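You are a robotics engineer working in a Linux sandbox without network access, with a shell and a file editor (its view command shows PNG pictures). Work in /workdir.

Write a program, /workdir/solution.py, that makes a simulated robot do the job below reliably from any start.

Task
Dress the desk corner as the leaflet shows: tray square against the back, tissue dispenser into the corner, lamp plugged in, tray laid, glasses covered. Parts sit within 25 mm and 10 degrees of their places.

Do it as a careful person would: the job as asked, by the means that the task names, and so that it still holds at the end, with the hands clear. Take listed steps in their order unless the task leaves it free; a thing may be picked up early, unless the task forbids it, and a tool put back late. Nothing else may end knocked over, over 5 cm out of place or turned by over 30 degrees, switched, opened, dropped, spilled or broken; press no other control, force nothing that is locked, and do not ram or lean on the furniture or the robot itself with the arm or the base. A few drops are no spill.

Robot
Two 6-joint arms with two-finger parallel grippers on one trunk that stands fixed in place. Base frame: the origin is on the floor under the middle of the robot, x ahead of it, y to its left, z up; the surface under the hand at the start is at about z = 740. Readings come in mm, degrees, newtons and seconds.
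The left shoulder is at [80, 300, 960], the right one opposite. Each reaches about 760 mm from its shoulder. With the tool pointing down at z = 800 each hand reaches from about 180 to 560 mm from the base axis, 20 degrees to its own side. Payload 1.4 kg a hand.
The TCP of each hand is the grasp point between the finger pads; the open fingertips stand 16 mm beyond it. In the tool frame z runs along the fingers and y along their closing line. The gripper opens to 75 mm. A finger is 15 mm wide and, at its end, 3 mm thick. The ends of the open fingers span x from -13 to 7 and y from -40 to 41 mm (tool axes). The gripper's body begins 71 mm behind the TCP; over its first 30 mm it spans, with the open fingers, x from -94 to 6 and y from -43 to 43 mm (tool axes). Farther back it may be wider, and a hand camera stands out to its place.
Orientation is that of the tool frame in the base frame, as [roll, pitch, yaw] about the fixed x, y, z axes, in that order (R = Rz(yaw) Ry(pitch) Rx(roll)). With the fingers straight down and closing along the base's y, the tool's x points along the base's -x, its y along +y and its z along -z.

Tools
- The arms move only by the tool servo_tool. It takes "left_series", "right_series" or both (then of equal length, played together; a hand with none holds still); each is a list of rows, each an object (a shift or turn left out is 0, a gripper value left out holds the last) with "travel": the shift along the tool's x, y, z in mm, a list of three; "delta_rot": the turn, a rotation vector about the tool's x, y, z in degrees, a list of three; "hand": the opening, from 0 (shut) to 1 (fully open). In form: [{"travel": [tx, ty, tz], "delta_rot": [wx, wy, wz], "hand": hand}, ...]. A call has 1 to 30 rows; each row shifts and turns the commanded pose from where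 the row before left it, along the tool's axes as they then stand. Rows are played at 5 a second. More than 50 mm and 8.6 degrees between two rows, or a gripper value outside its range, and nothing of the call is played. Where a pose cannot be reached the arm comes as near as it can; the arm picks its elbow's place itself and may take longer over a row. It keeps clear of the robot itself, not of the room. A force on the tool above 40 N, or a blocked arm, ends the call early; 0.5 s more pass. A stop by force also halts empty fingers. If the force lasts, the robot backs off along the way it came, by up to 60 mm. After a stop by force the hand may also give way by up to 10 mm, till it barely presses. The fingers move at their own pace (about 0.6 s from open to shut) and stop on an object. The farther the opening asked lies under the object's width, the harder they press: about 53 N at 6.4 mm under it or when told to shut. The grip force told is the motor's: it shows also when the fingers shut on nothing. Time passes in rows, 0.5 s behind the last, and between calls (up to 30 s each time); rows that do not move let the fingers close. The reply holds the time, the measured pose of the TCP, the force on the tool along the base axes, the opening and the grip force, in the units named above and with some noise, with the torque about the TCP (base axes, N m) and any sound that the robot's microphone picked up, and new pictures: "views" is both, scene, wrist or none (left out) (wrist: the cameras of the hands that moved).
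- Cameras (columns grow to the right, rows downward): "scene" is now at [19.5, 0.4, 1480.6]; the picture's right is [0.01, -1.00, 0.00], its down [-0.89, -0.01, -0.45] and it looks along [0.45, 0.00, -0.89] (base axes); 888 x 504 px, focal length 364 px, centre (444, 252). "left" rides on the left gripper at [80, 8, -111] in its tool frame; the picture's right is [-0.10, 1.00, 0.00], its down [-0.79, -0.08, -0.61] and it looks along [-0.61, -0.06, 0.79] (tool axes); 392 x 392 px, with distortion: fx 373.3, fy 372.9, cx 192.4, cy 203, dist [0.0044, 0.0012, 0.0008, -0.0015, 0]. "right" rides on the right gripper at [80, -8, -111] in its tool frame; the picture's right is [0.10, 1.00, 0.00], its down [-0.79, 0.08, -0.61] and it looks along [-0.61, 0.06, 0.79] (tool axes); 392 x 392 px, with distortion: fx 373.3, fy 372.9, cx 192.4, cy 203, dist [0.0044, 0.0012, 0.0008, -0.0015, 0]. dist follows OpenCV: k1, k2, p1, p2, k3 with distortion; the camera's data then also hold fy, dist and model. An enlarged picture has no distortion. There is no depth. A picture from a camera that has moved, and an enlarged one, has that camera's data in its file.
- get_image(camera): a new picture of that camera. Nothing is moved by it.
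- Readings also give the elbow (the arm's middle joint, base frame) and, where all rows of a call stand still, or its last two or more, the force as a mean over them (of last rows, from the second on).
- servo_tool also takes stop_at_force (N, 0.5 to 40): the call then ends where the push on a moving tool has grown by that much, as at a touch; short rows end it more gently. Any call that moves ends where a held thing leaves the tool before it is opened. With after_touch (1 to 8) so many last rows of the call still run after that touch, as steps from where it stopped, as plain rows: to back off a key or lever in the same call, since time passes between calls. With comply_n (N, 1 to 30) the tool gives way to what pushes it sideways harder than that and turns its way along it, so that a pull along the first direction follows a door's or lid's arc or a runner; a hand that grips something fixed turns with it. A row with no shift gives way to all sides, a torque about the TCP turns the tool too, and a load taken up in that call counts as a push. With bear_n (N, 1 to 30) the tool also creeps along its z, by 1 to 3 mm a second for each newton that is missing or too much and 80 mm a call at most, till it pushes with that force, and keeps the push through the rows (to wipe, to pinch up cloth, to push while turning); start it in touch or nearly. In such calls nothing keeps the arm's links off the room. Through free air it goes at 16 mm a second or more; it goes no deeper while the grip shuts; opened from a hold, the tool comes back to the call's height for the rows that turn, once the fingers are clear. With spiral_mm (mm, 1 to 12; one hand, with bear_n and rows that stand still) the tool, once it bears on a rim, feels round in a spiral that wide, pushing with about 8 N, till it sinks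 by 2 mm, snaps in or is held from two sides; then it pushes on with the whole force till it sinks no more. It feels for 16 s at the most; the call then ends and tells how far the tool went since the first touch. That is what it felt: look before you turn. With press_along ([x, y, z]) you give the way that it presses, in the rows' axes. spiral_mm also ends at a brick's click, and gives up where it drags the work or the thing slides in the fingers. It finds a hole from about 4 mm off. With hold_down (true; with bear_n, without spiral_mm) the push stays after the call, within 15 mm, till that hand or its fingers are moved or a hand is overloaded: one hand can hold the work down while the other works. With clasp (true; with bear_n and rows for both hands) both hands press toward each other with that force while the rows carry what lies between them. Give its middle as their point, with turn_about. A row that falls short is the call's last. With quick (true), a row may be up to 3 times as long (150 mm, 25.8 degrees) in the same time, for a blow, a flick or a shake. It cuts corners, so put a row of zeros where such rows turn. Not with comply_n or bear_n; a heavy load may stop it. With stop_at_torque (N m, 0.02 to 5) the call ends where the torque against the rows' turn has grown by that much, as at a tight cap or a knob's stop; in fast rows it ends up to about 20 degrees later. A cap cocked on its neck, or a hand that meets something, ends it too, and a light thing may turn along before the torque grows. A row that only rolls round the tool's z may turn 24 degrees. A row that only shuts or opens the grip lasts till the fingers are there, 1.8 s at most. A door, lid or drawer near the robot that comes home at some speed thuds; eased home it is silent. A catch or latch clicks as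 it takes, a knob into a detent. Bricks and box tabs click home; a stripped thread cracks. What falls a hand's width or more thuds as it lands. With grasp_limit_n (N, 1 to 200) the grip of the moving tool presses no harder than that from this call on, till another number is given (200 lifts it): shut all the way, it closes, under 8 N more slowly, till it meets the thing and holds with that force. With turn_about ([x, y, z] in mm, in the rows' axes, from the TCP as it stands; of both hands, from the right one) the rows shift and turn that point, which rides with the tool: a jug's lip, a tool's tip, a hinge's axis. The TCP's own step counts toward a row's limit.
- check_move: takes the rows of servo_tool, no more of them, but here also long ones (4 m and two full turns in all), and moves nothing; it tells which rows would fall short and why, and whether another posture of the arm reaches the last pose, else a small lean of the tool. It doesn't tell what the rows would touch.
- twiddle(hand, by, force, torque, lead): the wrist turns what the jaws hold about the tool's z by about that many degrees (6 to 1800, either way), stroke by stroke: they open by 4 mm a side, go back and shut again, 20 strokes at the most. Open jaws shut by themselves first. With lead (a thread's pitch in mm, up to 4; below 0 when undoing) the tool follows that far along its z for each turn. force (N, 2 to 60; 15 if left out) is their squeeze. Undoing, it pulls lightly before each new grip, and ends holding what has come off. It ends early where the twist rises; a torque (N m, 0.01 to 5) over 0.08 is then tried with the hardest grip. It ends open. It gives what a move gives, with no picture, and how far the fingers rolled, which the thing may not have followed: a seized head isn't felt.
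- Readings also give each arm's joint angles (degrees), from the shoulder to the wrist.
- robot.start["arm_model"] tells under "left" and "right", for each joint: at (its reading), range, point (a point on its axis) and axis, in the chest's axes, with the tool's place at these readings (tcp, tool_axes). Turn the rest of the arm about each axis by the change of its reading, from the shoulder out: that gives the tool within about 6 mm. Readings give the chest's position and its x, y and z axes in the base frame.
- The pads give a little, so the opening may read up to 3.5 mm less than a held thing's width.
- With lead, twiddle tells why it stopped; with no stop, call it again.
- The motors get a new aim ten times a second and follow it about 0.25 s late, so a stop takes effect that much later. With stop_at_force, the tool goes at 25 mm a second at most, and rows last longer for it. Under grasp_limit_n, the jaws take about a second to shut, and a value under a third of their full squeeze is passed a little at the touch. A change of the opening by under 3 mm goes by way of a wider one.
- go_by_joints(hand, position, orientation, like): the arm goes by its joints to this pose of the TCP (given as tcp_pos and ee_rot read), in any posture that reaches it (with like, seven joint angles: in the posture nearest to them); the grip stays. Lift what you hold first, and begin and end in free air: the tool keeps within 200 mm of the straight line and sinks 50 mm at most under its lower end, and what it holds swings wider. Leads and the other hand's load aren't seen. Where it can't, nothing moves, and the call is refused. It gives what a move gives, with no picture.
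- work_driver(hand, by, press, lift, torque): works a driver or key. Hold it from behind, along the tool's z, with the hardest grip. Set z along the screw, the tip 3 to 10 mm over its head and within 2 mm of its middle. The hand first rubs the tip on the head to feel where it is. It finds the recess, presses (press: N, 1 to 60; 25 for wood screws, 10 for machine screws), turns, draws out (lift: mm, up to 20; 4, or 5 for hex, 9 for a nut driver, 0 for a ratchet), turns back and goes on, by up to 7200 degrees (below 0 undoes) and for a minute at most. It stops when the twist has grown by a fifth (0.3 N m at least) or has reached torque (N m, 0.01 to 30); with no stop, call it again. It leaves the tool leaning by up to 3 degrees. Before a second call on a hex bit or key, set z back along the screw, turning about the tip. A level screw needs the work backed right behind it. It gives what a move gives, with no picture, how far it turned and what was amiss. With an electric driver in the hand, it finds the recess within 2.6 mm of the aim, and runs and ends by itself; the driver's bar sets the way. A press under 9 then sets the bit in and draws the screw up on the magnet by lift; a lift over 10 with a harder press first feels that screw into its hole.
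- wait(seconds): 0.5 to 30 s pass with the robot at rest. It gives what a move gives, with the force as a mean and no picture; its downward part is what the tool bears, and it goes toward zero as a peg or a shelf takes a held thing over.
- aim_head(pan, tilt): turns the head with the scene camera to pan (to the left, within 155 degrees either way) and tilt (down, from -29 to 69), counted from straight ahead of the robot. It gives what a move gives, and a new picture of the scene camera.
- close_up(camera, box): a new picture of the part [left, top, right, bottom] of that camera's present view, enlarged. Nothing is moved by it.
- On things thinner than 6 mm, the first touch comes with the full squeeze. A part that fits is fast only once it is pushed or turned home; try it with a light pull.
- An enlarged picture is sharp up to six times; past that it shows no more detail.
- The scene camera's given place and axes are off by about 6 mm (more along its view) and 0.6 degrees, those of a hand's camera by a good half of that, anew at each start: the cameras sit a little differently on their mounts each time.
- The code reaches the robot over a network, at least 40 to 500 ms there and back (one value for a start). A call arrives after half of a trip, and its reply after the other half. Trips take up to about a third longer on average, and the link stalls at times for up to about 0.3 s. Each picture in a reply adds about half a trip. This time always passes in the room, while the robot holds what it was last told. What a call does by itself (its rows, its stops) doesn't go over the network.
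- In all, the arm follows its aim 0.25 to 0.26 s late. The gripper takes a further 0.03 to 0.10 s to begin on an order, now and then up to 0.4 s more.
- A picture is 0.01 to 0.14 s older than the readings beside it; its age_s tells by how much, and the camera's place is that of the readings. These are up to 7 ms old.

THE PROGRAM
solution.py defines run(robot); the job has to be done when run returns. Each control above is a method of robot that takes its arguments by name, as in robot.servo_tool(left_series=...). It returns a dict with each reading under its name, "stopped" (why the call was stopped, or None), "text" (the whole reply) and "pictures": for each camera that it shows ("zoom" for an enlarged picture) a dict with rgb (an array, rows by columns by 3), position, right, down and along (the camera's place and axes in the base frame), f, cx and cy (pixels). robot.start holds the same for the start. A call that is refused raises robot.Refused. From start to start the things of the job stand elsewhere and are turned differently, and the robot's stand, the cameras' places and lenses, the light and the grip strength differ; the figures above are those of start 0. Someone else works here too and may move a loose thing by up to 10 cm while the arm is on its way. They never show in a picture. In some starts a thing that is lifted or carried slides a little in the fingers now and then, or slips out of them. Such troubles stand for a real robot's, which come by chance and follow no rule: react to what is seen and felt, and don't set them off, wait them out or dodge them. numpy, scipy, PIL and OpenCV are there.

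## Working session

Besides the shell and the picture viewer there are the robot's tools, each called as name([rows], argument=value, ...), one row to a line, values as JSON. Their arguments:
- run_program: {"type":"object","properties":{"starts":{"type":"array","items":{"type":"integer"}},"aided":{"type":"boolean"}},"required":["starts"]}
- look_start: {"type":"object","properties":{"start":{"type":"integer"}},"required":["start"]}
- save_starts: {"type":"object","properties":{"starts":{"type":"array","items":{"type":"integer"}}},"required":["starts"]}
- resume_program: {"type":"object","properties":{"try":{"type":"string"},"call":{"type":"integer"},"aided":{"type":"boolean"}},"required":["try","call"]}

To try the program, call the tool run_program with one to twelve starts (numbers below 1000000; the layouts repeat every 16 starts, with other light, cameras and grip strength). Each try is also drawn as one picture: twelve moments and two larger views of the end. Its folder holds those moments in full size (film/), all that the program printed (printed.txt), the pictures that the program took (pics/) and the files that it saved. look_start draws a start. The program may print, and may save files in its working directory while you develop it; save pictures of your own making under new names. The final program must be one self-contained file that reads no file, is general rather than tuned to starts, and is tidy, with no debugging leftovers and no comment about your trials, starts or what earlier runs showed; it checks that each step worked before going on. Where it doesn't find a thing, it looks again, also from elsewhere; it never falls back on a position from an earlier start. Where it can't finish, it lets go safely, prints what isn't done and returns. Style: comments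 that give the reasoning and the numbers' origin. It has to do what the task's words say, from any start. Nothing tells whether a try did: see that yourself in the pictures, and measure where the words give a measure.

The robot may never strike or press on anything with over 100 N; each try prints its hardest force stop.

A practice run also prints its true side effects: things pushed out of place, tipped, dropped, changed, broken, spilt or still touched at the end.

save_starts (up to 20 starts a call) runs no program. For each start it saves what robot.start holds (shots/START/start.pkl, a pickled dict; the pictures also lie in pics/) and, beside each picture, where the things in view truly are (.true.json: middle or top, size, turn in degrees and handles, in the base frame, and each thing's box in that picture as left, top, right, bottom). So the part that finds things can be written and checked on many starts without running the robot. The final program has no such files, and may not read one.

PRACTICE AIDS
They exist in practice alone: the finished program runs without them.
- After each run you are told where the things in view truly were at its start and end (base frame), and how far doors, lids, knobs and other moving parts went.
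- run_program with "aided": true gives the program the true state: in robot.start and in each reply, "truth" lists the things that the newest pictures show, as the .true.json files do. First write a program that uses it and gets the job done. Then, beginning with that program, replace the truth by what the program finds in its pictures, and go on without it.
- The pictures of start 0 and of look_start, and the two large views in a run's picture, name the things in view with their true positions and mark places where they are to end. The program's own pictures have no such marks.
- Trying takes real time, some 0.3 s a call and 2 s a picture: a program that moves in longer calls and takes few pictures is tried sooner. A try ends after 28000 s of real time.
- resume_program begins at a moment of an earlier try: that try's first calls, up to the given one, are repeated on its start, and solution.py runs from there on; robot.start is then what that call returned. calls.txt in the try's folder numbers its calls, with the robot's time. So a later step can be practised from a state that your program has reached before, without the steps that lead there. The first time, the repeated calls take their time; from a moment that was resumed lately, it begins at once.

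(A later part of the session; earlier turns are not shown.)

```bash
cd /workdir && cat src/a_geometry.py src/b_vision.py
```

```text
"""Dress the desk corner: tray, tissue dispenser, lamp, bottles, remote, tumblers, covers.

The scene camera finds every thing by its colours and fits its outline.  The hand cameras
measure how far each hand truly is from where it is read, and how a thing lies in the fingers.
Grasps and paths are planned against a model of the desk, and each step is checked by a new look.

Lengths are mm, angles radians, poses 4x4 matrices in the base frame.
"""
import math
from collections import Counter

import cv2
import numpy as np
from scipy.spatial import ConvexHull
from scipy.spatial.transform import Rotation

# ---------------------------------------------------------------------------
# Geometry
# ---------------------------------------------------------------------------
DEG = math.pi / 180
UP = np.array([0.0, 0.0, 1.0])
FAR = 40.0  # gaps wider than this count alike


class Trouble(Exception):
    """A step did not go as planned; the desk has to be looked at anew."""


def turn(axis, angle):
    """Turn about axis 0, 1 or 2; an array of angles gives an array of poses."""
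    c, s = np.cos(angle), np.sin(angle)
    i, j = (axis + 1) % 3, (axis + 2) % 3
    T = np.tile(np.eye(4), np.shape(angle) + (1, 1))
    T[..., i, i], T[..., i, j], T[..., j, i], T[..., j, j] = c, -s, s, c
    return T


def shift(x=0.0, y=0.0, z=0.0):
    p = np.stack(np.broadcast_arrays(x, y, z), -1)
    T = np.tile(np.eye(4), p.shape[:-1] + (1, 1))
    T[..., :3, 3] = p
    return T


def standing(x, y, z, yaw):
    return shift(x, y, z) @ turn(2, yaw)


def twist(v):
    """Pose from three shifts and a rotation vector."""
    v = np.array(v, float)
    T = shift(v[..., 0], v[..., 1], v[..., 2])
    T[..., :3, :3] = Rotation.from_rotvec(v[..., 3:].reshape(-1, 3)).as_matrix().reshape(v.shape[:-1] + (3, 3))
    return T


def twist_of(T):
    return np.concatenate([T[..., :3, 3], Rotation.from_matrix(T[..., :3, :3]).as_rotvec()], -1)


def inv(T):
    return np.linalg.inv(T)


def apply(T, points):
    """Points (n, 3) or one point, carried by one pose or by each of many."""
    points = np.asarray(points, float)
    origin = T[..., None, :3, 3] if points.ndim > 1 else T[..., :3, 3]
    return points @ np.swapaxes(T[..., :3, :3], -1, -2) + origin


def between(A, B, count):
    """Poses along the straight way from A to B."""
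    return A @ twist(np.linspace(0, 1, count)[:, None] * twist_of(inv(A) @ B))


def yaw_of(T):
    return np.arctan2(T[..., 1, 0], T[..., 0, 0])


def tilt_of(T):
    return math.acos(np.clip(T[2, 2], -1, 1))


def wrap(angle, period=2 * math.pi):
    return (angle + period / 2) % period - period / 2


def norm(v):
    return np.linalg.norm(v, axis=-1)


def unit(v):
    return v / np.maximum(norm(v), 1e-9)[..., None]


def grid(*axes):
    """All combinations of the values, one a row."""
    return np.stack(np.meshgrid(*axes, indexing="ij"), -1).reshape(-1, len(axes)).astype(float)


def hand_pose(x, y, z, heading, lean, cant=0.0):
    """Fingers down, then leaned so that they point along the heading, and canted to its left."""
    return standing(x, y, z, heading) @ turn(0, cant) @ turn(1, math.pi - lean)


def heading_of(T):
    return math.atan2(-T[0, 1], T[1, 1])


class Hull:
    """A convex body that blocks the sight, as the half spaces  normal . p <= offset."""

    def __init__(self, normals, offsets):
        self.normals, self.offsets = normals, offsets

    @staticmethod
    def around(points):
        planes = np.unique(ConvexHull(points).equations.round(5), axis=0)
        return Hull(planes[:, :3], -planes[:, 3])

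    def at(self, T):
        normals = self.normals @ T[:3, :3].T
        return Hull(normals, self.offsets + normals @ T[:3, 3])

    def hides(self, eye, points, grow=0.0):
        """Whether the sight lines from the eye to the points pass through the body."""
        room = (self.offsets + grow - self.normals @ eye)[:, None]
        rate = self.normals @ (points - eye).T
        t = room / np.where(np.abs(rate) < 1e-9, 1e-9, rate)
        return np.where(rate < 0, t, 0).max(0) < np.where(rate >= 0, t, 1).min(0, initial=1)


class Solid:
    """A prism over a rectangle with rounded corners; a full radius makes it a cylinder."""

    def __init__(self, hx, hy, z0, z1, radius=0.0, T=np.eye(4)):
        self.shape, self.T, self.back = (hx, hy, z0, z1, radius), T, inv(T)
        corners = apply(T, grid((-hx, hx), (-hy, hy), (z0, z1)))
        self.low, self.high = corners.min(0), corners.max(0)
        a = np.arange(12) * 30 * DEG if radius > 5 else np.arange(4) * 90 * DEG
        c, s = np.cos(a), np.sin(a)
        sides = np.abs(c) * (hx - radius) + np.abs(s) * (hy - radius) + radius
        self.hull = Hull(np.vstack([np.c_[c, s, 0 * a], UP, -UP]), np.r_[sides, z1, -z0]).at(T)

    def at(self, T):
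        return Solid(*self.shape, T @ self.T)

    def distance(self, points):
        """Distance of points from the surface; negative inside."""
        def beyond(a, b):
            return np.hypot(np.maximum(a, 0), np.maximum(b, 0)) + np.minimum(np.maximum(a, b), 0)

        hx, hy, z0, z1, radius = self.shape
        x, y, z = np.moveaxis(apply(self.back, points), -1, 0)
        aside = beyond(np.abs(x) - hx + radius, np.abs(y) - hy + radius) - radius
        return beyond(aside, np.maximum(z0 - z, z - z1))

    def skin(self):
        """Points round its sides, close enough that no board or rim fits between them."""
        hx, hy, z0, z1, radius = self.shape
        rim = rounded(hx, hy, radius, 0, ANY, 18)[:, :3]
        return apply(self.T, np.vstack([rim + z * UP for z in np.linspace(z0, z1, int((z1 - z0) / 50) + 2)]))


def box(x0, x1, y0, y1, z0, z1, radius=0.0):
    return Solid((x1 - x0) / 2, (y1 - y0) / 2, z0, z1, radius, shift((x0 + x1) / 2, (y0 + y1) / 2))


def cylinder(radius, z0, z1):
    return Solid(radius, radius, z0, z1, radius)


def gaps(solids, centres, radii):
    """For each set of balls (centres: set, ball, xyz) the least gap to any of the solids."""
    flat = centres.reshape(-1, 3)
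    reach = FAR + np.max(radii)
    best = np.full(len(flat), reach)
    low, high = flat.min(0, initial=np.inf) - reach, flat.max(0, initial=-np.inf) + reach
    for solid in solids:
        if (solid.low < high).all() and (solid.high > low).all():
            near = np.flatnonzero(((flat > solid.low - reach) & (flat < solid.high + reach)).all(1))
            best[near] = np.minimum(best[near], solid.distance(flat[near]))
    return np.minimum((best.reshape(centres.shape[:2]) - radii).min(1), FAR)


# ---------------------------------------------------------------------------
# Pictures
# ---------------------------------------------------------------------------
# Colours are log ratios to the desk's wood, which takes out the light and the colour cast: ranges
# of brightness, warmth (red over blue) and greenness, set about midway between the materials.
BLACK, PALE, YELLOW, BLUE, GLASS, RED, WOOD = range(7)
COLOUR_RANGES = np.array([[(-9, -0.42), (-0.45, -0.12), (-0.2, 0.2)],
                          [(0.22, 9), (-0.40, -0.02), (-0.1, 0.1)],
                          [(0.0, 9), (0.05, 0.45), (0.02, 0.3)],
                          [(-9, 9), (-9, -0.60), (-0.3, 0.3)],
                          [(-0.35, 0.35), (-0.40, -0.12), (-0.04, 0.12)],
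                          [(-9, 9), (0.25, 9), (-9, -0.12)],
                          [(-0.6, 0.3), (-0.10, 0.10), (-0.06, 0.06)]], np.float32)
COLOUR_SOFTNESS = np.array([0.1, 0.04, 0.025], np.float32)

# What is expected across an edge, going from outside to inside: weights on
# (brightness, warmth) whose sum has to rise there.  ANY takes every step; MILKY is glass, which
# is cooler than the wood and brighter than the tray.
ANY, BRIGHT, DARK, COOL, WARM, MILKY = range(6)
STEP_OF = np.array([[0, 0], [1, 0], [-1, 0], [0, -1], [0, 1], [0.5, -1]], np.float32)


class View:
    """A picture as a pinhole camera at pose T (x right, y down, z ahead)."""

    def __init__(self, picture):
        rgb = np.ascontiguousarray(picture["rgb"])
        # The given centre counts from the picture's edge, not from the first pixel's middle.
        self.f, self.centre = picture["f"], np.array([picture["cx"], picture["cy"]]) - 0.5
        if "dist" in picture:
            K = np.array([[self.f, 0, self.centre[0]], [0, self.f, self.centre[1]], [0, 0, 1]])
            lens = K.copy()
            lens[1, 1] = picture.get("fy", self.f)
            maps = cv2.initUndistortRectifyMap(lens, np.asarray(picture["dist"], float), None, K,
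                                               rgb.shape[1::-1], cv2.CV_32FC1)
            rgb = cv2.remap(rgb, *maps, cv2.INTER_LINEAR, borderMode=cv2.BORDER_REPLICATE)
        self.rgb, self.size = rgb, np.array(rgb.shape[1::-1])
        self.T = shift(*picture["position"])
        axes = np.array([picture[k] for k in ("right", "down", "along")]).T
        self.T[:3, :3] = Rotation.from_matrix(axes).as_matrix()
        self.screens = []  # hulls in the camera's own frame, such as the fingers
        # The offset of 25 grey levels keeps the grain of dark parts from counting as colour.
        smooth = cv2.GaussianBlur(rgb.astype(np.float32), (0, 0), 0.8) + 25
        mix = np.array([[1 / 3, 1 / 3, 1 / 3], [1, 0, -1], [-0.5, 1, -0.5]], np.float32)
        self.shade = cv2.GaussianBlur(cv2.transform(np.log(smooth), mix), (0, 0), 0.7)
        grey = cv2.transform(smooth, mix[:1])
        # Edges are sought in the root of the brightness, where the grain is about even.
        self.relief = np.dstack([2 * np.sqrt(grey / np.median(grey[::4, ::4])), 2 * self.shade[..., 1]])
        self.wood, self.colour_maps = None, {}

    @property
    def eye(self):
        return self.T[:3, 3]

    def local(self, points):
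        return (np.asarray(points, float) - self.eye) @ self.T[:3, :3]

    def project(self, points):
        p = self.local(points)
        return self.centre + self.f * p[..., :2] / np.maximum(p[..., 2:], 1.0)

    def sees(self, points, hulls=()):
        """Which points are in the picture and not behind a hull."""
        (u, v), (width, height) = self.project(points).T, self.size
        seen = (u > 2) & (u < width - 3) & (v > 2) & (v < height - 3) & (self.local(points)[:, 2] > 30)
        for hull in list(hulls) + [screen.at(self.T) for screen in self.screens]:
            seen[seen] = ~hull.hides(self.eye, points[seen])
        return seen

    def colour(self, colour):
        """For each pixel, from -1 to 1, whether it has that colour."""
        if colour not in self.colour_maps:
            inside = [np.minimum(shade - low, high - shade) / soft for shade, (low, high), soft in
                      zip(cv2.split(self.shade), COLOUR_RANGES[colour] + self.wood[:, None], COLOUR_SOFTNESS)]
            self.colour_maps[colour] = np.clip(np.minimum.reduce(inside), -1, 1)
        return self.colour_maps[colour]


def sample(image, pixels, border=cv2.BORDER_REPLICATE):
    flat = np.asarray(pixels, np.float32).reshape(-1, 2)
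    rows = np.resize(flat, (len(flat) // 4096 + 1, min(len(flat) + 1, 4096), 2))  # remap limits each side
    values = cv2.remap(image, rows, None, cv2.INTER_LINEAR, borderMode=border)
    return values.reshape((-1,) + image.shape[2:])[:len(flat)].reshape(pixels.shape[:-1] + image.shape[2:])


def spots(points, colour, weight):
    """Colour samples (place, colour, weight); a negative weight stands for 'not this colour'."""
    points = np.atleast_2d(points)[:, :3]
    return np.c_[points, np.full(len(points), colour), np.full(len(points), weight / len(points))]


def colour_scores(view, samples, poses):
    """For each pose, the weighted sum of how well the samples' colours match."""
    rows = (inv(view.T) @ poses)[:, :3].transpose(1, 0, 2).astype(np.float32, order="C")
    score = np.zeros(len(poses))
    for colour in np.unique(samples[:, 3]).astype(int):
        group = samples[samples[:, 3] == colour].astype(np.float32)
        x, y, z = rows @ np.c_[group[:, :3], np.ones(len(group), np.float32)].T
        scale = view.f / np.maximum(z, 1)
        pixels = np.stack([x * scale + float(view.centre[0]), y * scale + float(view.centre[1])], -1)
        score += sample(view.colour(colour), pixels, cv2.BORDER_CONSTANT) @ group[:, 4]
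    return score


# ---------------------------------------------------------------------------
# Outlines, and fitting them to a picture
# ---------------------------------------------------------------------------
def edges(points, along, inward, kind):
    """Edge samples, one row each: place, direction, the way to the inside, expected step."""
    return np.hstack([points, np.broadcast_to(along, points.shape), np.broadcast_to(inward, points.shape),
                      np.full((len(points), 1), kind)])


def placed(T, E):
    R = T[:3, :3].T
    return np.hstack([apply(T, E[:, :3]), E[:, 3:6] @ R, E[:, 6:9] @ R, E[:, 9:]])


def line(a, b, inward, kind, count):
    a, b = np.asarray(a, float), np.asarray(b, float)
    t = (np.arange(count)[:, None] + 0.5) / count
    return edges(a + t * (b - a), unit(b - a), inward, kind)


def ring(r, z, kind, count=32, start=0.0, span=2 * math.pi, ry=None):
    a = start + (np.arange(count) + 0.5) * span / count
    c, s, zero, ry = np.cos(a), np.sin(a), np.zeros(count), r if ry is None else ry
    return edges(np.c_[r * c, ry * s, zero + z], unit(np.c_[-r * s, ry * c, zero]), -np.c_[c, s, zero], kind)


def rounded(hx, hy, radius, z, kind, spacing):
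    """A level rectangle with rounded corners."""
    parts = []
    for k in range(4):
        a, b = (hx, hy) if k % 2 == 0 else (hy, hx)
        side = line((a, radius - b, z), (a, b - radius, z), (-1, 0, 0), kind, math.ceil(2 * (b - radius) / spacing))
        bend = ring(radius, z, kind, int(1.6 * radius / spacing) + 1, 0, math.pi / 2)[:None if radius else 0]
        parts.append(placed(turn(2, k * math.pi / 2), np.vstack([side, placed(shift(a - radius, b - radius), bend)])))
    return np.vstack(parts)


def flanks(r0, z0, r1, z1, eye, kind, count):
    """The two outline edges of an upright cone as the eye sees them."""
    slope = (r1 - r0) / (z1 - z0)
    half = math.acos(np.clip((r0 + slope * (eye[2] - z0)) / max(norm(eye[:2]), 1), -1, 1))
    parts = []
    for a in (math.atan2(eye[1], eye[0]) + half, math.atan2(eye[1], eye[0]) - half):
        c, s = math.cos(a), math.sin(a)
        parts.append(line((r0 * c, r0 * s, z0), (r1 * c, r1 * s, z1), (-c, -s, 0), kind, count))
    return np.vstack(parts)


def arc(r, z, eye, kind, near=True, count=12, span=140 * DEG):
    """The part of a level circle on the eye's side, or on the far side."""
    return ring(r, z, kind, count, math.atan2(eye[1], eye[0]) - span / 2 + (0 if near else math.pi), span)


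def block(low, high, radius, eye, kind, spacing):
    """The outline of a box with rounded edges as the eye sees it."""
    low, high = np.asarray(low, float), np.asarray(high, float)
    parts = [np.zeros((0, 10))]
    for axis, si, sj in grid(range(3), (-1, 1), (-1, 1)).astype(int):
        i, j = (axis + 1) % 3, (axis + 2) % 3
        core, out = np.zeros(3), np.zeros(3)
        core[i] = high[i] - radius if si > 0 else low[i] + radius
        core[j] = high[j] - radius if sj > 0 else low[j] + radius
        di, dj = si * (eye[i] - core[i]) - radius, sj * (eye[j] - core[j]) - radius
        if (di > 0) != (dj > 0):  # one of the two faces is turned to the eye, the other away
            out[i], out[j] = si * abs(dj), sj * abs(di)
            a, b = core + radius * unit(out), core + radius * unit(out)
            a[axis], b[axis] = low[axis] + radius + 1, high[axis] - radius - 1
            parts.append(line(a, b, -unit(out), kind, int((high[axis] - low[axis]) / spacing) + 2))
    return np.vstack(parts)


def in_picture(view, E):
    """Pixels of edge samples, and their normals there, pointing inward."""
    pixels = view.project(E[:, :3])
    along = unit(view.project(E[:, :3] + E[:, 3:6]) - pixels)
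    normal = np.c_[-along[:, 1], along[:, 0]]
    side = ((view.project(E[:, :3] + E[:, 6:9]) - pixels) * normal).sum(1)
    return pixels, normal * np.where(side < 0, -1, 1)[:, None]


def strength(steps, kinds):
    """How strongly steps in (brightness, warmth) speak for edges of these kinds."""
    size = norm(steps)
    return np.where(kinds == ANY, size, np.clip(2 * (steps * STEP_OF[kinds]).sum(-1), 0, size))


def seek_edges(view, pixels, normal, kinds, reach):
    """Offset along each normal of the best step within reach (pixels), and its clarity from 0 to 1."""
    t = np.arange(-math.ceil(reach) - 2, math.ceil(reach) + 3)
    along = np.c_[normal[:, 1], -normal[:, 0]]
    across = pixels[:, None] + t[:, None] * normal[:, None]
    profile = np.mean([sample(view.relief, across + k * along[:, None]) for k in (-3, -1.5, 0, 1.5, 3)], axis=0)
    power = strength(profile[:, 2:] - profile[:, :-2], kinds[:, None])
    before, here, after, t = power[:, :-2], power[:, 1:-1], power[:, 2:], t[2:-2]
    # Among clear steps the nearest should win rather than the hardest, hence the root.
    merit = np.where((here >= before) & (here > after), np.sqrt(here), 0) * np.exp(-0.7 * (t / reach) ** 2)
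    n, k = np.arange(len(pixels)), merit.argmax(1)
    before, here, after = before[n, k], here[n, k], after[n, k]
    offset = t[k] + np.clip(0.5 * (before - after) / np.minimum(before - 2 * here + after, -1e-6), -0.5, 0.5)
    return offset, np.where(merit[n, k] > 0, np.clip((here - 0.02) / 0.06, 0, 1), 0)  # grain alone gives 0.02


class Guess:
    """An uncertain pose: base @ twist(root @ u), where u is expected to be about 1 in size.

    For a body, outline(eye) gives its edges and hulls are what may hide them.  A fit leaves u,
    its covariance, the number of edge samples in sight and the share of them that agreed.
    """

    def __init__(self, base, root, outline=None, hulls=()):
        self.base, self.root = base, np.diag(root) if np.ndim(root) == 1 else root
        self.outline, self.hulls = outline, hulls
        self.u, self.covariance, self.seen, self.share = np.zeros(6), np.eye(6), 0, 0.0

    @property
    def T(self):
        return self.base @ twist(self.root @ self.u)

    def edges_in(self, view):
        T = self.T
        E = placed(T, self.outline(apply(inv(T), view.eye)))
        return E[view.sees(E[:, :3], self.hulls)]

    def rates(self, points, gradients):
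        """How a measure with these gradients at these points changes with u."""
        T = self.T
        along = gradients @ T[:3, :3]
        return np.c_[along, np.cross(apply(inv(T), points), along)] @ self.root


def fit_outlines(view, carrier, mount, bodies, reaches):
    """Adjust the camera's carrier and the bodies till the outlines lie on the picture's edges.

    reaches are the search ranges of the rounds, in pixels.  Returns the samples that agreed.
    """
    guesses = [carrier] + bodies
    for reach in reaches:
        view.T = carrier.T @ mount
        parts = [body.edges_in(view) for body in bodies]
        owner = np.repeat(np.arange(len(bodies)), [len(part) for part in parts])
        E = np.vstack(parts)
        pixels, normal = in_picture(view, E)
        miss, clarity = seek_edges(view, pixels, normal, E[:, 9].astype(int), reach)
        p = view.local(E[:, :3])
        gradients = (np.c_[normal, -(normal * p[:, :2]).sum(1) / p[:, 2]] * view.f / p[:, 2:]) @ view.T[:3, :3].T
        J = np.hstack([-carrier.rates(E[:, :3], gradients)]
                      + [body.rates(E[:, :3], gradients) * (owner == k)[:, None] for k, body in enumerate(bodies)])
        u = np.concatenate([guess.u for guess in guesses])
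        step = np.zeros(len(u))
        for scale in np.maximum(reach * np.array([1, 0.6, 0.4, 0.3]), 0.8):  # ever stricter with stray edges
            weight = clarity / (1 + ((miss - J @ step) / scale) ** 2) ** 2 / max(1.0, reach / 3) ** 2
            covariance = inv(J.T @ (J * weight[:, None]) + np.eye(len(u)))
            step = covariance @ (J.T @ (weight * miss) - u)
        agreed = clarity * (np.abs(miss - J @ step) < 1.5)
        for k, guess in enumerate(guesses):
            own, mine = slice(6 * k, 6 * k + 6), agreed[owner == k - 1] if k else agreed
            guess.u, guess.covariance = u[own] + step[own], covariance[own, own]
            guess.seen, guess.share = len(mine), mine.sum() / max(len(mine), 1)
    view.T = carrier.T @ mount
    return agreed.sum()


def rough_aims(view, E, span, count):
    """The best few turns of the camera, within span about each axis, that bring edges near E."""
    start, found = view.T, []
    offsets = grid(*[np.arange(-view.f * span, view.f * span, 3.0)] * 2)
    for roll in np.arange(-span, span + 1e-6, 1.5 * DEG):
        view.T = start @ turn(2, roll)
        pixels, normal = in_picture(view, E)
        trial = pixels + offsets[:, None]
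        steps = sample(view.relief, trial + 2.5 * normal) - sample(view.relief, trial - 2.5 * normal)
        score = np.minimum(strength(steps, E[:, 9].astype(int)), 0.3).mean(1)
        du, dv = offsets[score.argmax()] / view.f
        found.append((score.max(), view.T @ twist([0, 0, 0, dv, -du, 0])))
    view.T = start
    return [T for _, T in sorted(found, key=lambda item: -item[0])[:count]]
```

```bash
cd /workdir && cat src/c_things.py src/d_kinematics.py
```

```text
# ---------------------------------------------------------------------------
# The things.  Sizes were measured in calibrated close-ups; each frame stands on the thing's foot.
# ---------------------------------------------------------------------------
DESK_Z = 740.0
DESK_AREA = (-370, 350, -660, 778)  # x and y ranges of the desk top, from the foot of the socket
ROBOT_BODY = box(-300, 162, -430, 430, 600, 860)
OPEN = 75.0
PINCH = np.array([1.0, 0, 8])  # the middle of the fingers' ends, in the tool frame
LEANS = (-24, -12, 0, 12, 24, 36, 46)  # beyond this the hand camera comes down to the fingertips' height


def disc(r, z):
    return np.vstack([ring(r, z, ANY, 8), ring(r / 2, z, ANY, 4)])


class Grasp:
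    """A way to hold a thing: the tool's pose in the thing's frame, and what the fingers do."""

    def __init__(self, point, heading, lean, size, opening, penalty=0.0, final=True, cant=0, skew=0):
        T = hand_pose(*point, heading * DEG, lean * DEG, cant * DEG) @ shift(*-PINCH)
        tips = apply(T, [(x, y, z) for x, z in ((6.5, 15.5), (-12, 8)) for y in (-opening / 2, opening / 2)])
        self.T = shift(0, 0, max(2.5 - tips[:, 2].min(), 0)) @ T  # the fingertips stay off the desk
        # Jaws that come at the thing askew swing it round the grip as they shut.
        self.skew, self.swing = skew, shift(*point) @ turn(2, skew * DEG) @ inv(shift(*point))
        self.size, self.opening = size, opening  # the opening that it holds at, and that it comes with
        self.penalty, self.final = penalty + (lean / 60) ** 2, final  # final: fit for the last move

    def fits(self, width):
        return -6 < width - self.size < 4  # the pads give by up to 3.5 mm


class Thing:
    """Something on the desk: how it looks, its bulk, and where it is believed to be."""

    period = 2 * math.pi  # the turn after which it looks the same; 0 if it is round
    step, yaws = 4, [0]  # the spacing of the places that a search tries, and the turns
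    variants = (0,)  # turns that the colours can hardly tell apart
    anchors = PALE, [(0, 0, 0)]  # a telling colour and points of one height that have it, to narrow the search
    allowance = 25  # mm that it may be off its place
    squeeze, weight, lifted = 30, 1.0, True  # the grip's force and its weight in newtons; whether it is carried
    # How far it may shift and turn in a grip: ahead, along the closing line, up; then about these.
    play = (3, 0.5, 3, 0.5 * DEG, 4 * DEG, 0.7 * DEG)

    def __init__(self):
        self.T, self.doubt, self.homes = None, 0.0, []  # homes: the poses in which it may belong
        self.lost_at = None
        self.skin = np.vstack([solid.skin() for solid in self.solids])

    def lose(self):
        self.lost_at, self.T = self.T[:3, 3], None

    def solids_at(self, T):
        return [solid.at(T) for solid in self.solids]

    def hulls(self):
        return [solid.hull.at(self.T) for solid in self.solids]

    def guess(self, T, doubt, hulls):
        """It stands flat, so only its place and, unless it is round, its turn are in doubt."""
        reach = norm(self.skin[:, :2]).max()
        return Guess(T, [doubt, doubt, 0.2, 0, 0, doubt / reach if self.period else 0], self.outline, hulls)


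class Corner(Thing):
    """The back board and the side board; the origin is on the desk under the socket."""

    name, anchors = "desk corner", (PALE, [(-9.5, 0, 84.5)])
    variants = (0, -4 * DEG, 4 * DEG, -8 * DEG, 8 * DEG)
    FACE = shift(-9.5, 0, 84.5) @ turn(1, -90 * DEG)  # on the socket's face, z out of it
    solids = [box(0, 20, -210, 410, 0, 165.4), box(-140, 20, 390, 410, 0, 165.4), box(-9.5, 0, -41.5, 41.5, 43, 126)]
    samples = np.vstack([spots(apply(FACE, ring(20, 0, ANY, 12)[:, :3]), PALE, 1),
                         spots(apply(FACE, ring(34, 0, ANY, 12)[:, :3]), BLACK, 1),
                         spots(grid([0], (-60, 60), (60, 83, 106)), WOOD, 1)])

    def outline(self, eye):
        h = 165.4
        holes = [placed(shift(12), ring(3.7, 0, DARK, 10))] + [placed(shift(-8, y), ring(2.9, 0, DARK, 10))
                                                               for y in (-9.5, 9.5)]
        E = np.vstack([line((0, -210, h), (0, 390, h), (1, 0, 0), BRIGHT, 40),
                       line((0, -210, 0), (0, 390, 0), (0, 0, 1), DARK, 20),
                       line((0, -210, 0), (0, -210, h), (0, 1, 0), DARK, 14),
                       line((-140, 390, h), (0, 390, h), (0, 1, 0), BRIGHT, 12),
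                       line((-140, 390, 0), (0, 390, 0), (0, 1, 0), DARK, 6),
                       placed(self.FACE, np.vstack([ring(25.6, 0, BRIGHT)] + holes)),
                       block((-9.5, -41.1, 43.4), (0, 41.1, 125.6), 1, eye, DARK, norm(eye) / 60)])
        hidden = [solid.hull.hides(eye, E[:, :3], -2) for solid in self.solids]
        return E[~np.any(hidden, axis=0)]


class Leaflet(Thing):
    """An A3 sheet that leans back on a stand."""

    name, anchors = "leaflet", (PALE, [(-96, -190, 20)])
    step, yaws = 7, np.arange(-30, 31, 2) * DEG  # it faces the reader
    FACE = shift(-24, 0, 138) @ turn(1, -58.6 * DEG)
    solids = [Solid(160, 210, -8, 0, T=FACE), box(-20, 97, -210, 210, 0, 135)]
    samples = np.vstack([spots(apply(FACE, rounded(140, 202, 0, 0, ANY, 40)[:, :3]), PALE, 1),
                         spots(grid([-115], range(-200, 201, 40), [0]), WOOD, 0.7),  # the wall behind is pale too
                         spots(apply(FACE, grid((-140, -115), (-224, 224), [0])), PALE, -0.3)])

    def outline(self, eye):
        return placed(self.FACE, rounded(148.5, 210, 0, 0, BRIGHT, 15))


class Tray(Thing):
    name, period, anchors = "tray", math.pi, (BLACK, [(0, 0, 3)])
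    step, yaws = 8, np.arange(0, 180, 4) * DEG
    FLOOR = 4.0
    bulk = Solid(133.5, 164, 0, 18, 24)
    solids = ([box(x - 7, x + 7, -156, 156, 0, 18, 6) for x in (-126.5, 126.5)]
              + [box(-126, 126, y - 7, y + 7, 0, 18, 6) for y in (-157, 157)])
    # Too large to lift by one rim, it is slid by it.  From a rim's middle it slews least.
    # The grip is high, on the lip: lower down, the sloping wall would cant the hand.
    squeeze, lifted, play = 25, False, (3, 1, 0.3, 0, 0, 3 * DEG)
    DRAG = 1.3  # its friction on the desk, in newtons
    grasps = [Grasp(apply(turn(2, side * 90 * DEG), ((129, 159.5)[side % 2], along, 16.5)), side * 90 + heading, lean,
                    11.5, 36, (along / 90) ** 2)
              for side in range(4) for along in (0, -45, 45, -90, 90) for heading in (-90, 90) for lean in LEANS[:-1]]
    samples = np.vstack([spots(rounded(124, 155, 20, 15, ANY, 45), BLACK, 1),
                         spots(rounded(146, 177, 30, 17, ANY, 45), BLACK, -1)])

    def hulls(self):
        return [Solid(125, 156, 0, 1, 24).hull.at(self.T)] + super().hulls()

    def outline(self, eye):
        E = rounded(130, 160.5, 20.5, 14.5, DARK, 12)  # the middle of its round lip
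        out = unit(np.cross(E[:, 3:6], eye - E[:, :3]))
        E[:, :3] -= 3.5 * out * np.sign((out * E[:, 6:9]).sum(1))[:, None]
        return E


class Dispenser(Thing):
    name, period, anchors = "tissue dispenser", math.pi, (PALE, [(0, 0, 58)])
    step, yaws = 6, np.arange(0, 180, 5) * DEG
    solids = [Solid(114, 54, 0, 58, 3)]
    # Too wide for the jaws, it is held by spreading the fingertips in its slot, above the tissues.
    squeeze, weight, play = 200, 2.0, (3, 1, 2, 1 * DEG, 3 * DEG, 2 * DEG)
    grasps = [Grasp((0, 0, 57.5), heading, lean, 25.6, 0) for heading in (0, 180) for lean in LEANS[:-1]]
    samples = np.vstack([spots(rounded(106, 46, 0, 58, ANY, 25), PALE, 1),
                         spots(rounded(126, 66, 0, 58, ANY, 25), PALE, -0.6)])

    def outline(self, eye):
        return np.vstack([block((-114, -54, 0), (114, 54, 58), 3.6, eye, BRIGHT, 10), ring(65.5, 58, DARK, ry=18.3)])


class Lamp(Thing):
    """Upright, the pins along x."""

    name, anchors = "lamp", (PALE, [(0, 0, 62)])
    step, yaws = 3, np.arange(0, 360, 15) * DEG
    variants = (0, -15 * DEG, 15 * DEG)
    solids = [Solid(14, 21, 0, 62, 4), box(-27, -14, -15, 15, 23, 55, 6), box(14, 30, -12, 12, 20, 46)]
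    PINS, TIPS = 16.0, np.array([30.0, 0, 30])  # the pins' length, and the point amid their tips
    # Held in line with its pins, so that plugging doesn't twist it in the fingers.
    squeeze, weight, play = 200, 0.5, (2, 0.5, 3, 0.5 * DEG, 0.7 * DEG, 0.5 * DEG)
    grasps = ([Grasp((0, 0, 42), heading, lean, 42, 62, final=False) for heading in (0, 180) for lean in LEANS[:-1]]
              + [Grasp((0, 0, 32), 0, lean, 42, 62) for lean in (46, 52)])
    samples = np.vstack([spots(grid((-8, 0, 8), (-15, 0, 15), [62]), PALE, 1),
                         spots(grid([-20], (-6, 0, 6), (36, 44)), YELLOW, 1),
                         spots(grid([24], (-14, 0, 14), [62]), PALE, -0.4),
                         spots(ring(52, 31, ANY, 10), PALE, -0.4)])

    def outline(self, eye):
        # The dome is half an ellipsoid: a ball's outline, squeezed.
        middle, half = np.array([-14, 0, 39]), np.array([13, 16.7, 16.7])
        toward = unit((eye - middle) / half)
        ball = ring(1, 1 / norm((eye - middle) / half), ANY, 32)
        side = unit(np.cross(toward, (1, 0, 0.01)))
        axes = np.array([side, np.cross(toward, side), toward]) * half
        dome = edges(middle + ball[:, :3] @ axes, unit(ball[:, 3:6] @ axes), unit(ball[:, 6:9] @ axes), ANY)
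        parts = [dome[dome[:, 0] < -14.5]]
        for y, z, r in ((0, 43, 3.1), (-9.5, 23, 2.4), (9.5, 23, 2.4)):
            out = unit(np.cross((1, 0, 0), eye - (22, y, z)))
            parts += [line((17, y, z) + k * r * out, (28, y, z) + k * r * out, -k * out, ANY, 3) for k in (-1, 1)]
        E = np.vstack(parts + [block((-14, -21.25, -0.3), (14, 21.25, 62.4), 5, eye, ANY, 4)])
        return E[~np.any([solid.hull.hides(eye, E[:, :3], -3) for solid in self.solids[:2]], axis=0)]


class Bottle(Thing):
    name, period, anchors = "bottle", 0, (BLUE, [(0, 0, 130)])
    solids = [cylinder(25, 0, 102), cylinder(19, 102, 113), cylinder(14, 113, 137)]
    weight = 2.2
    grasps = ([Grasp((0, 0, 82), 0, lean, 49, OPEN) for lean in LEANS + (56,)]
              + [Grasp((0, 0, 128), 0, lean, 27.6, 55, 1.5) for lean in LEANS + (56,)])
    # Samples of round things have x toward the eye.
    samples = np.vstack([spots(disc(10, 137), BLUE, 1), spots(ring(28, 132, ANY, 8), BLUE, -0.5),
                         spots(ring(24.7, 62, ANY, 5, -0.8, 1.6), PALE, 0.3),
                         spots(ring(24.7, 45, ANY, 5, -0.8, 1.6), BLUE, 0.3)])

    def outline(self, eye):
        return np.vstack([arc(13.8, 137, eye, COOL, False), arc(13.8, 122, eye, COOL), arc(22.5, 0, eye, MILKY),
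                          flanks(13.8, 123, 13.8, 136, eye, COOL, 3), flanks(24.7, 10, 24.7, 80, eye, MILKY, 10),
                          arc(24.7, 75.5, eye, DARK), arc(24.7, 49.6, eye, BRIGHT), arc(24.7, 40.2, eye, COOL)])


class Remote(Thing):
    """Keys up, x toward the red power key."""

    name, anchors = "remote", (RED, [(77.2, 12, 19), (-36.7, 13.8, 19)])
    step, yaws = 2.5, np.arange(0, 360, 4) * DEG
    solids = [Solid(88, 21, 0, 19, 4)]
    # Narrow openings and grips near an end get it away from a board; a canted or skewed hand reaches farther.
    # At a skew of 30 degrees the open jaws still clear it by 7 mm.
    squeeze = 200
    grasps = ([Grasp((x, 0, 0), heading, lean, 42, opening, (x / 45) ** 2 + 12 / (opening - 44) + abs(cant) / 3,
                     cant=cant)
               for x in (0, -30, 30, -55, 55, -78, 78) for heading in (0, 180) for lean in LEANS
               for opening, cant in ((62, 0), (52, 0), (48, 0), (48, -5), (48, 5))]
              + [Grasp((x, 0, 0), heading, lean, 42, OPEN, 5 + (x / 45) ** 2 + abs(cant) / 3, cant=cant, skew=skew)
                 for x in (0, -68, 68) for heading in (0, 180) for lean in LEANS[2:6]
                 for cant in (0, -10, 10) for skew in (-30, 30)])
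    # Its keys still tell it where it lies black on the black tray.
    samples = np.vstack([spots(grid((-80, -60, -50, 0, 14, 27), (-13, 13), [18]), BLACK, 1),
                         spots(rounded(104, 40, 0, 10, ANY, 30), BLACK, -0.4), spots((14.4, 0, 19), BLACK, -0.5),
                         spots((77.2, 12, 19), RED, 0.5), spots((-36.7, 13.8, 19), RED, 0.3)])

    def outline(self, eye):
        keys = [placed(shift(x, y), rounded(hx, hy, 0, 19, kind, 4)) for x, y, hx, hy, kind in
                ((14.4, 0, 6.2, 5.8, BRIGHT), (77.2, 12, 4.3, 4.8, WARM), (-36.7, 13.8, 3.8, 3.8, WARM),
                 (-36.7, -4.4, 3.8, 3.8, WARM))]
        return np.vstack([block((-88, -21, 0), (88, 21, 18), 5, eye, DARK, 10)] + keys)


class Tumbler(Thing):
    name, period, anchors = "tumbler", 0, (GLASS, [(0, 0, 41)])
    solids = [cylinder(27, 41, 82), cylinder(25.2, 0, 41)]
    squeeze = 15
    grasps = [Grasp((0, 0, 58), 0, lean, 52, OPEN) for lean in LEANS + (56,)]
    samples = np.vstack([spots(np.vstack([disc(18, z) for z in (2, 41, 80)]), GLASS, 1),
                         spots(grid([0], (-36, 36), (0, 27, 54, 82)), GLASS, -0.6),
                         spots(ring(33, 0, ANY, 4, -1, 2), GLASS, -0.3),
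                         spots(ring(36, 82, ANY, 4, math.pi - 1, 2), GLASS, -0.3)])

    def outline(self, eye):
        return np.vstack([arc(26.9, 82, eye, MILKY, False, 16), arc(23.4, 0, eye, MILKY, True, 16),
                          flanks(23.4, 0, 26.9, 82, eye, MILKY, 12)])


class Cover(Thing):
    name, period, anchors = "cover", 0, (PALE, [(0, 0, 17)])
    solids = [cylinder(30.5, 0, 17)]
    SEAT = 66.5  # its foot's height over that of the glass that it covers
    squeeze, weight, allowance = 5, 0.0, 15  # it is only paper
    # With the hand leaning, the camera looks straight down and the cover hides the glass.
    grasps = [Grasp((0, 0, 0), 0, lean, 60, OPEN, (max(lean, 0) / 24) ** 2) for lean in LEANS]
    samples = np.vstack([spots(disc(26.5, 17), PALE, 1), spots(ring(42, 10, ANY, 12), PALE, -1)])

    def outline(self, eye):
        return np.vstack([ring(23.8, 17, DARK), arc(29.3, 17, eye, MILKY, False, 16), arc(30.3, 0, eye, MILKY, True, 16),
                          flanks(30.3, 1, 30.3, 15, eye, MILKY, 3)])


# ---------------------------------------------------------------------------
# The arms' kinematics and bulk
# ---------------------------------------------------------------------------
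# Joints here: shoulder yaw, shoulder, elbow, wrist pitch, wrist yaw, roll.  Link lengths and
# ranges are those of robot.start["arm_model"], with the zero where the arm points straight up.
SIDES = {"left": 1, "right": -1}
UPPER_ARM, FOREARM, WRIST, TOOL = 264.0, np.array([-60.0, 0, 245]), 73.8, np.array([44.0, 0, 166.5])
ELBOW_STRAIGHT = math.atan2(-FOREARM[0], FOREARM[2])
SPARE = 2 * DEG  # kept clear of each joint's true limit
JOINT_LOW = np.array([-148, -88, 14, -88, -88, -118]) * DEG
JOINT_HIGH = np.array([148, 118, 175, 88, 88, 118]) * DEG
JOINT_AXES = (2, 1, 1, 1, 0, 2)
STIFFNESS = np.array([80, 80, 80, 10, 10, 10])  # N m a radian: torque readings against command offsets
NO_LOAD = np.zeros(3), np.zeros(3)  # a load is a force in the base frame and its point in the tool frame


def link_frames(side, q):
    """Poses of the arm's foot, of its links and, last, of the tool."""
    q = np.moveaxis(np.asarray(q, float), -1, 0)
    frames = [shift(60, 300 * SIDES[side], 960)]
    for axis, angle, link in zip(JOINT_AXES, q,
                                 ((20, 0, 0), (0, 0, UPPER_ARM), FOREARM, (0, 0, WRIST), (0, 0, 0), TOOL)):
        frames.append(frames[-1] @ turn(axis, angle) @ shift(*link))
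    return frames


def tool_at(side, q):
    return link_frames(side, q)[-1]


def joints_for(side, T):
    """Joint angles for tool poses, and the least angle left to a limit (below 0: out of reach)."""
    wrist = apply(T, -TOOL) - (60, 300 * SIDES[side], 960)
    yaw = np.arctan2(wrist[..., 1], wrist[..., 0])
    R = turn(2, -yaw) @ T
    pitch = np.arctan2(R[..., 0, 2], R[..., 2, 2]) % (2 * math.pi)
    out = norm(wrist[..., :2]) - 20 - WRIST * np.sin(pitch)
    up = wrist[..., 2] - WRIST * np.cos(pitch)
    fore = norm(FOREARM)
    cosine = (out ** 2 + up ** 2 - UPPER_ARM ** 2 - fore ** 2) / (2 * UPPER_ARM * fore)
    bend = np.arccos(np.clip(cosine, -1, 1))
    shoulder = np.arctan2(out, up) - np.arctan2(fore * np.sin(bend), UPPER_ARM + fore * np.cos(bend))
    elbow = bend + ELBOW_STRAIGHT
    q = np.stack([yaw, shoulder, elbow, pitch - shoulder - elbow,
                  -np.arcsin(np.clip(R[..., 1, 2], -1, 1)), np.arctan2(R[..., 1, 0], R[..., 1, 1])], -1)
    # The last 10 degrees of the elbow add only 2 mm of reach, less than the readings are off.
    stretch = 0.7 * (bend - 10 * DEG) - 4 * np.maximum(np.abs(cosine) - 1, 0)
    return q, np.minimum(np.minimum(q - JOINT_LOW, JOINT_HIGH - q).min(-1), stretch)


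# Balls (x, y, z, radius) in the tool frame.  A finger's y counts from its pad; its wedge shape
# was measured in hand camera pictures, the gripper's body is as the robot's data give it.
FINGER_BALLS = np.array([(3, 1.5, 13, 3), (-3, 1.5, 11, 3), (-10, 1.5, 7, 3), (2, 3, 1, 4), (-14, 2, 0, 3),
                         (2, 4, -12, 4.5), (-12, 3, -12, 4), (-26, 2, -12, 3), (-1, 8, -28, 8), (-20, 5, -28, 6),
                         (-40, 3, -28, 4), (-4, 12, -48, 11), (-28, 10, -48, 11), (-55, 8, -50, 9),
                         (-8, 18, -66, 14), (-44, 18, -70, 14), (-80, 18, -70, 14)])
BODY_BALLS = np.array([(x, y, -88, 18) for x in (-78, -44, -10) for y in (-27, 0, 27)]
                      + [(-44, 0, z, 35) for z in (-120, -145, -170)]
                      + [(x, 0, -140, 12) for x in (5, 30, 55, 75)])
CAMERA_BALL = np.array([87, 8, -120, 20])
# Balls in the frames of the forearm (3) and of the wrist (4), whose motor stands out 95 mm ahead.
LINK_BALLS = {3: np.array([(0, 0, z, 42) for z in range(0, -250, -50)]),
              4: np.vstack([(0, 0, 0, 42), (0, 0, -37, 42), grid((-55, -78), (-16, 16), (-20, 16), [18])])}
# What each arm has to avoid of the robot: its body, the head's pole and the other arm, parked.
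PARKED_BULK = {sign: box(0, 125, 300 * sign - 65, 300 * sign + 65, 860, 1280, 45) for sign in SIDES.values()}
ROBOT_PARTS = {side: [ROBOT_BODY, box(-90, 30, -50, 50, 860, 1550, 40), PARKED_BULK[-sign]]
               for side, sign in SIDES.items()}
# What the servo keeps the hand out of, as check_move tells it: the body and the arm's own shoulder.
SERVO_GUARDS = {side: [ROBOT_BODY, cylinder(70, 860, 1040).at(shift(60, 300 * sign))] for side, sign in SIDES.items()}


def hand_balls(side, width):
    finger = FINGER_BALLS + (0, width / 2, 0, 0)
    return np.vstack([finger, finger * (1, -1, 1, 1), BODY_BALLS, CAMERA_BALL * (1, SIDES[side], 1, 1)])


def joint_torques(frames, force, point):
    """Torque (N m) about each joint of a force at a point."""
    return np.stack([(np.cross(point - frame[..., :3, 3], force) * frame[..., :3, axis]).sum(-1) / 1000
                     for frame, axis in zip(frames, JOINT_AXES)], -1)


def load_torques(frames, load):
    return joint_torques(frames, load[0], apply(frames[6], load[1]))


def gravity_torques(frames):
    """Torque of the links' weight; each weight is an estimate, borne by so many joints."""
    at = [frame[..., :3, 3] for frame in frames]
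    links = [(11.8, (at[1] + at[2]) / 2, 2), (9.8, (at[2] + at[3]) / 2, 3), (8.3, at[4], 4),
             (6.9, apply(frames[5], 70 * UP), 5)]
    return sum(joint_torques(frames, -weight * UP, point) * (np.arange(6) < count) for weight, point, count in links)


# The true hand is not where the motors say.  The gap is modelled as small shifts (axes 0 to 2) and
# turns (3 to 5) in the link frames: (frame, axis, typical size).  The last six terms stand for what
# the others miss; they hold only near the posture in which they were seen.  SAG and GIVE are the
# unread turn of each joint for one N m of the arm's weight and of a load.  All of these come from
# comparing readings with hand camera poses.
ERROR_TERMS = [(0, 0, 8.5), (0, 1, 3.5), (0, 2, 2), (0, 3, 0.3 * DEG), (0, 4, 1 * DEG), (0, 5, 0.45 * DEG),
               (1, 2, 0.4), (1, 3, 0.2 * DEG), (1, 4, 0.4 * DEG), (2, 2, 0.6), (2, 4, 0.3 * DEG), (2, 5, 0.4 * DEG),
               (3, 4, 1.8 * DEG), (4, 0, 1.2), (4, 3, 1.3 * DEG), (5, 5, 2.4 * DEG),
               *[(6, axis, 0.9) for axis in range(3)], *[(6, axis, 0.25 * DEG) for axis in range(3, 6)]]
SAG = np.array([0.053, 0.053, 0.144, 0.32, 0.3, 0.3]) * DEG
GIVE = np.array([0.17, 0.056, 0.056, 0.05, 0.05, 0.05]) * DEG


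def error_rates(side, q, load):
    """The tool's twist for one typical size of each error term, and the twist from the sag."""
    frames = link_frames(side, q)
    back = inv(frames[6])
    seen_from_tool = [back @ frame for frame in frames]

    def rate(frame, axis):
        way, origin = seen_from_tool[frame][..., :3, axis % 3], seen_from_tool[frame][..., :3, 3]
        return np.concatenate([way, 0 * way] if axis < 3 else [np.cross(origin, way), way], -1)

    give = SAG * gravity_torques(frames) + GIVE * load_torques(frames, load)
    sag = sum(rate(joint, 3 + axis) * give[..., joint, None] for joint, axis in enumerate(JOINT_AXES))
    return np.stack([0.2 * sag] + [size * rate(frame, axis) for frame, axis, size in ERROR_TERMS], -1), sag
```

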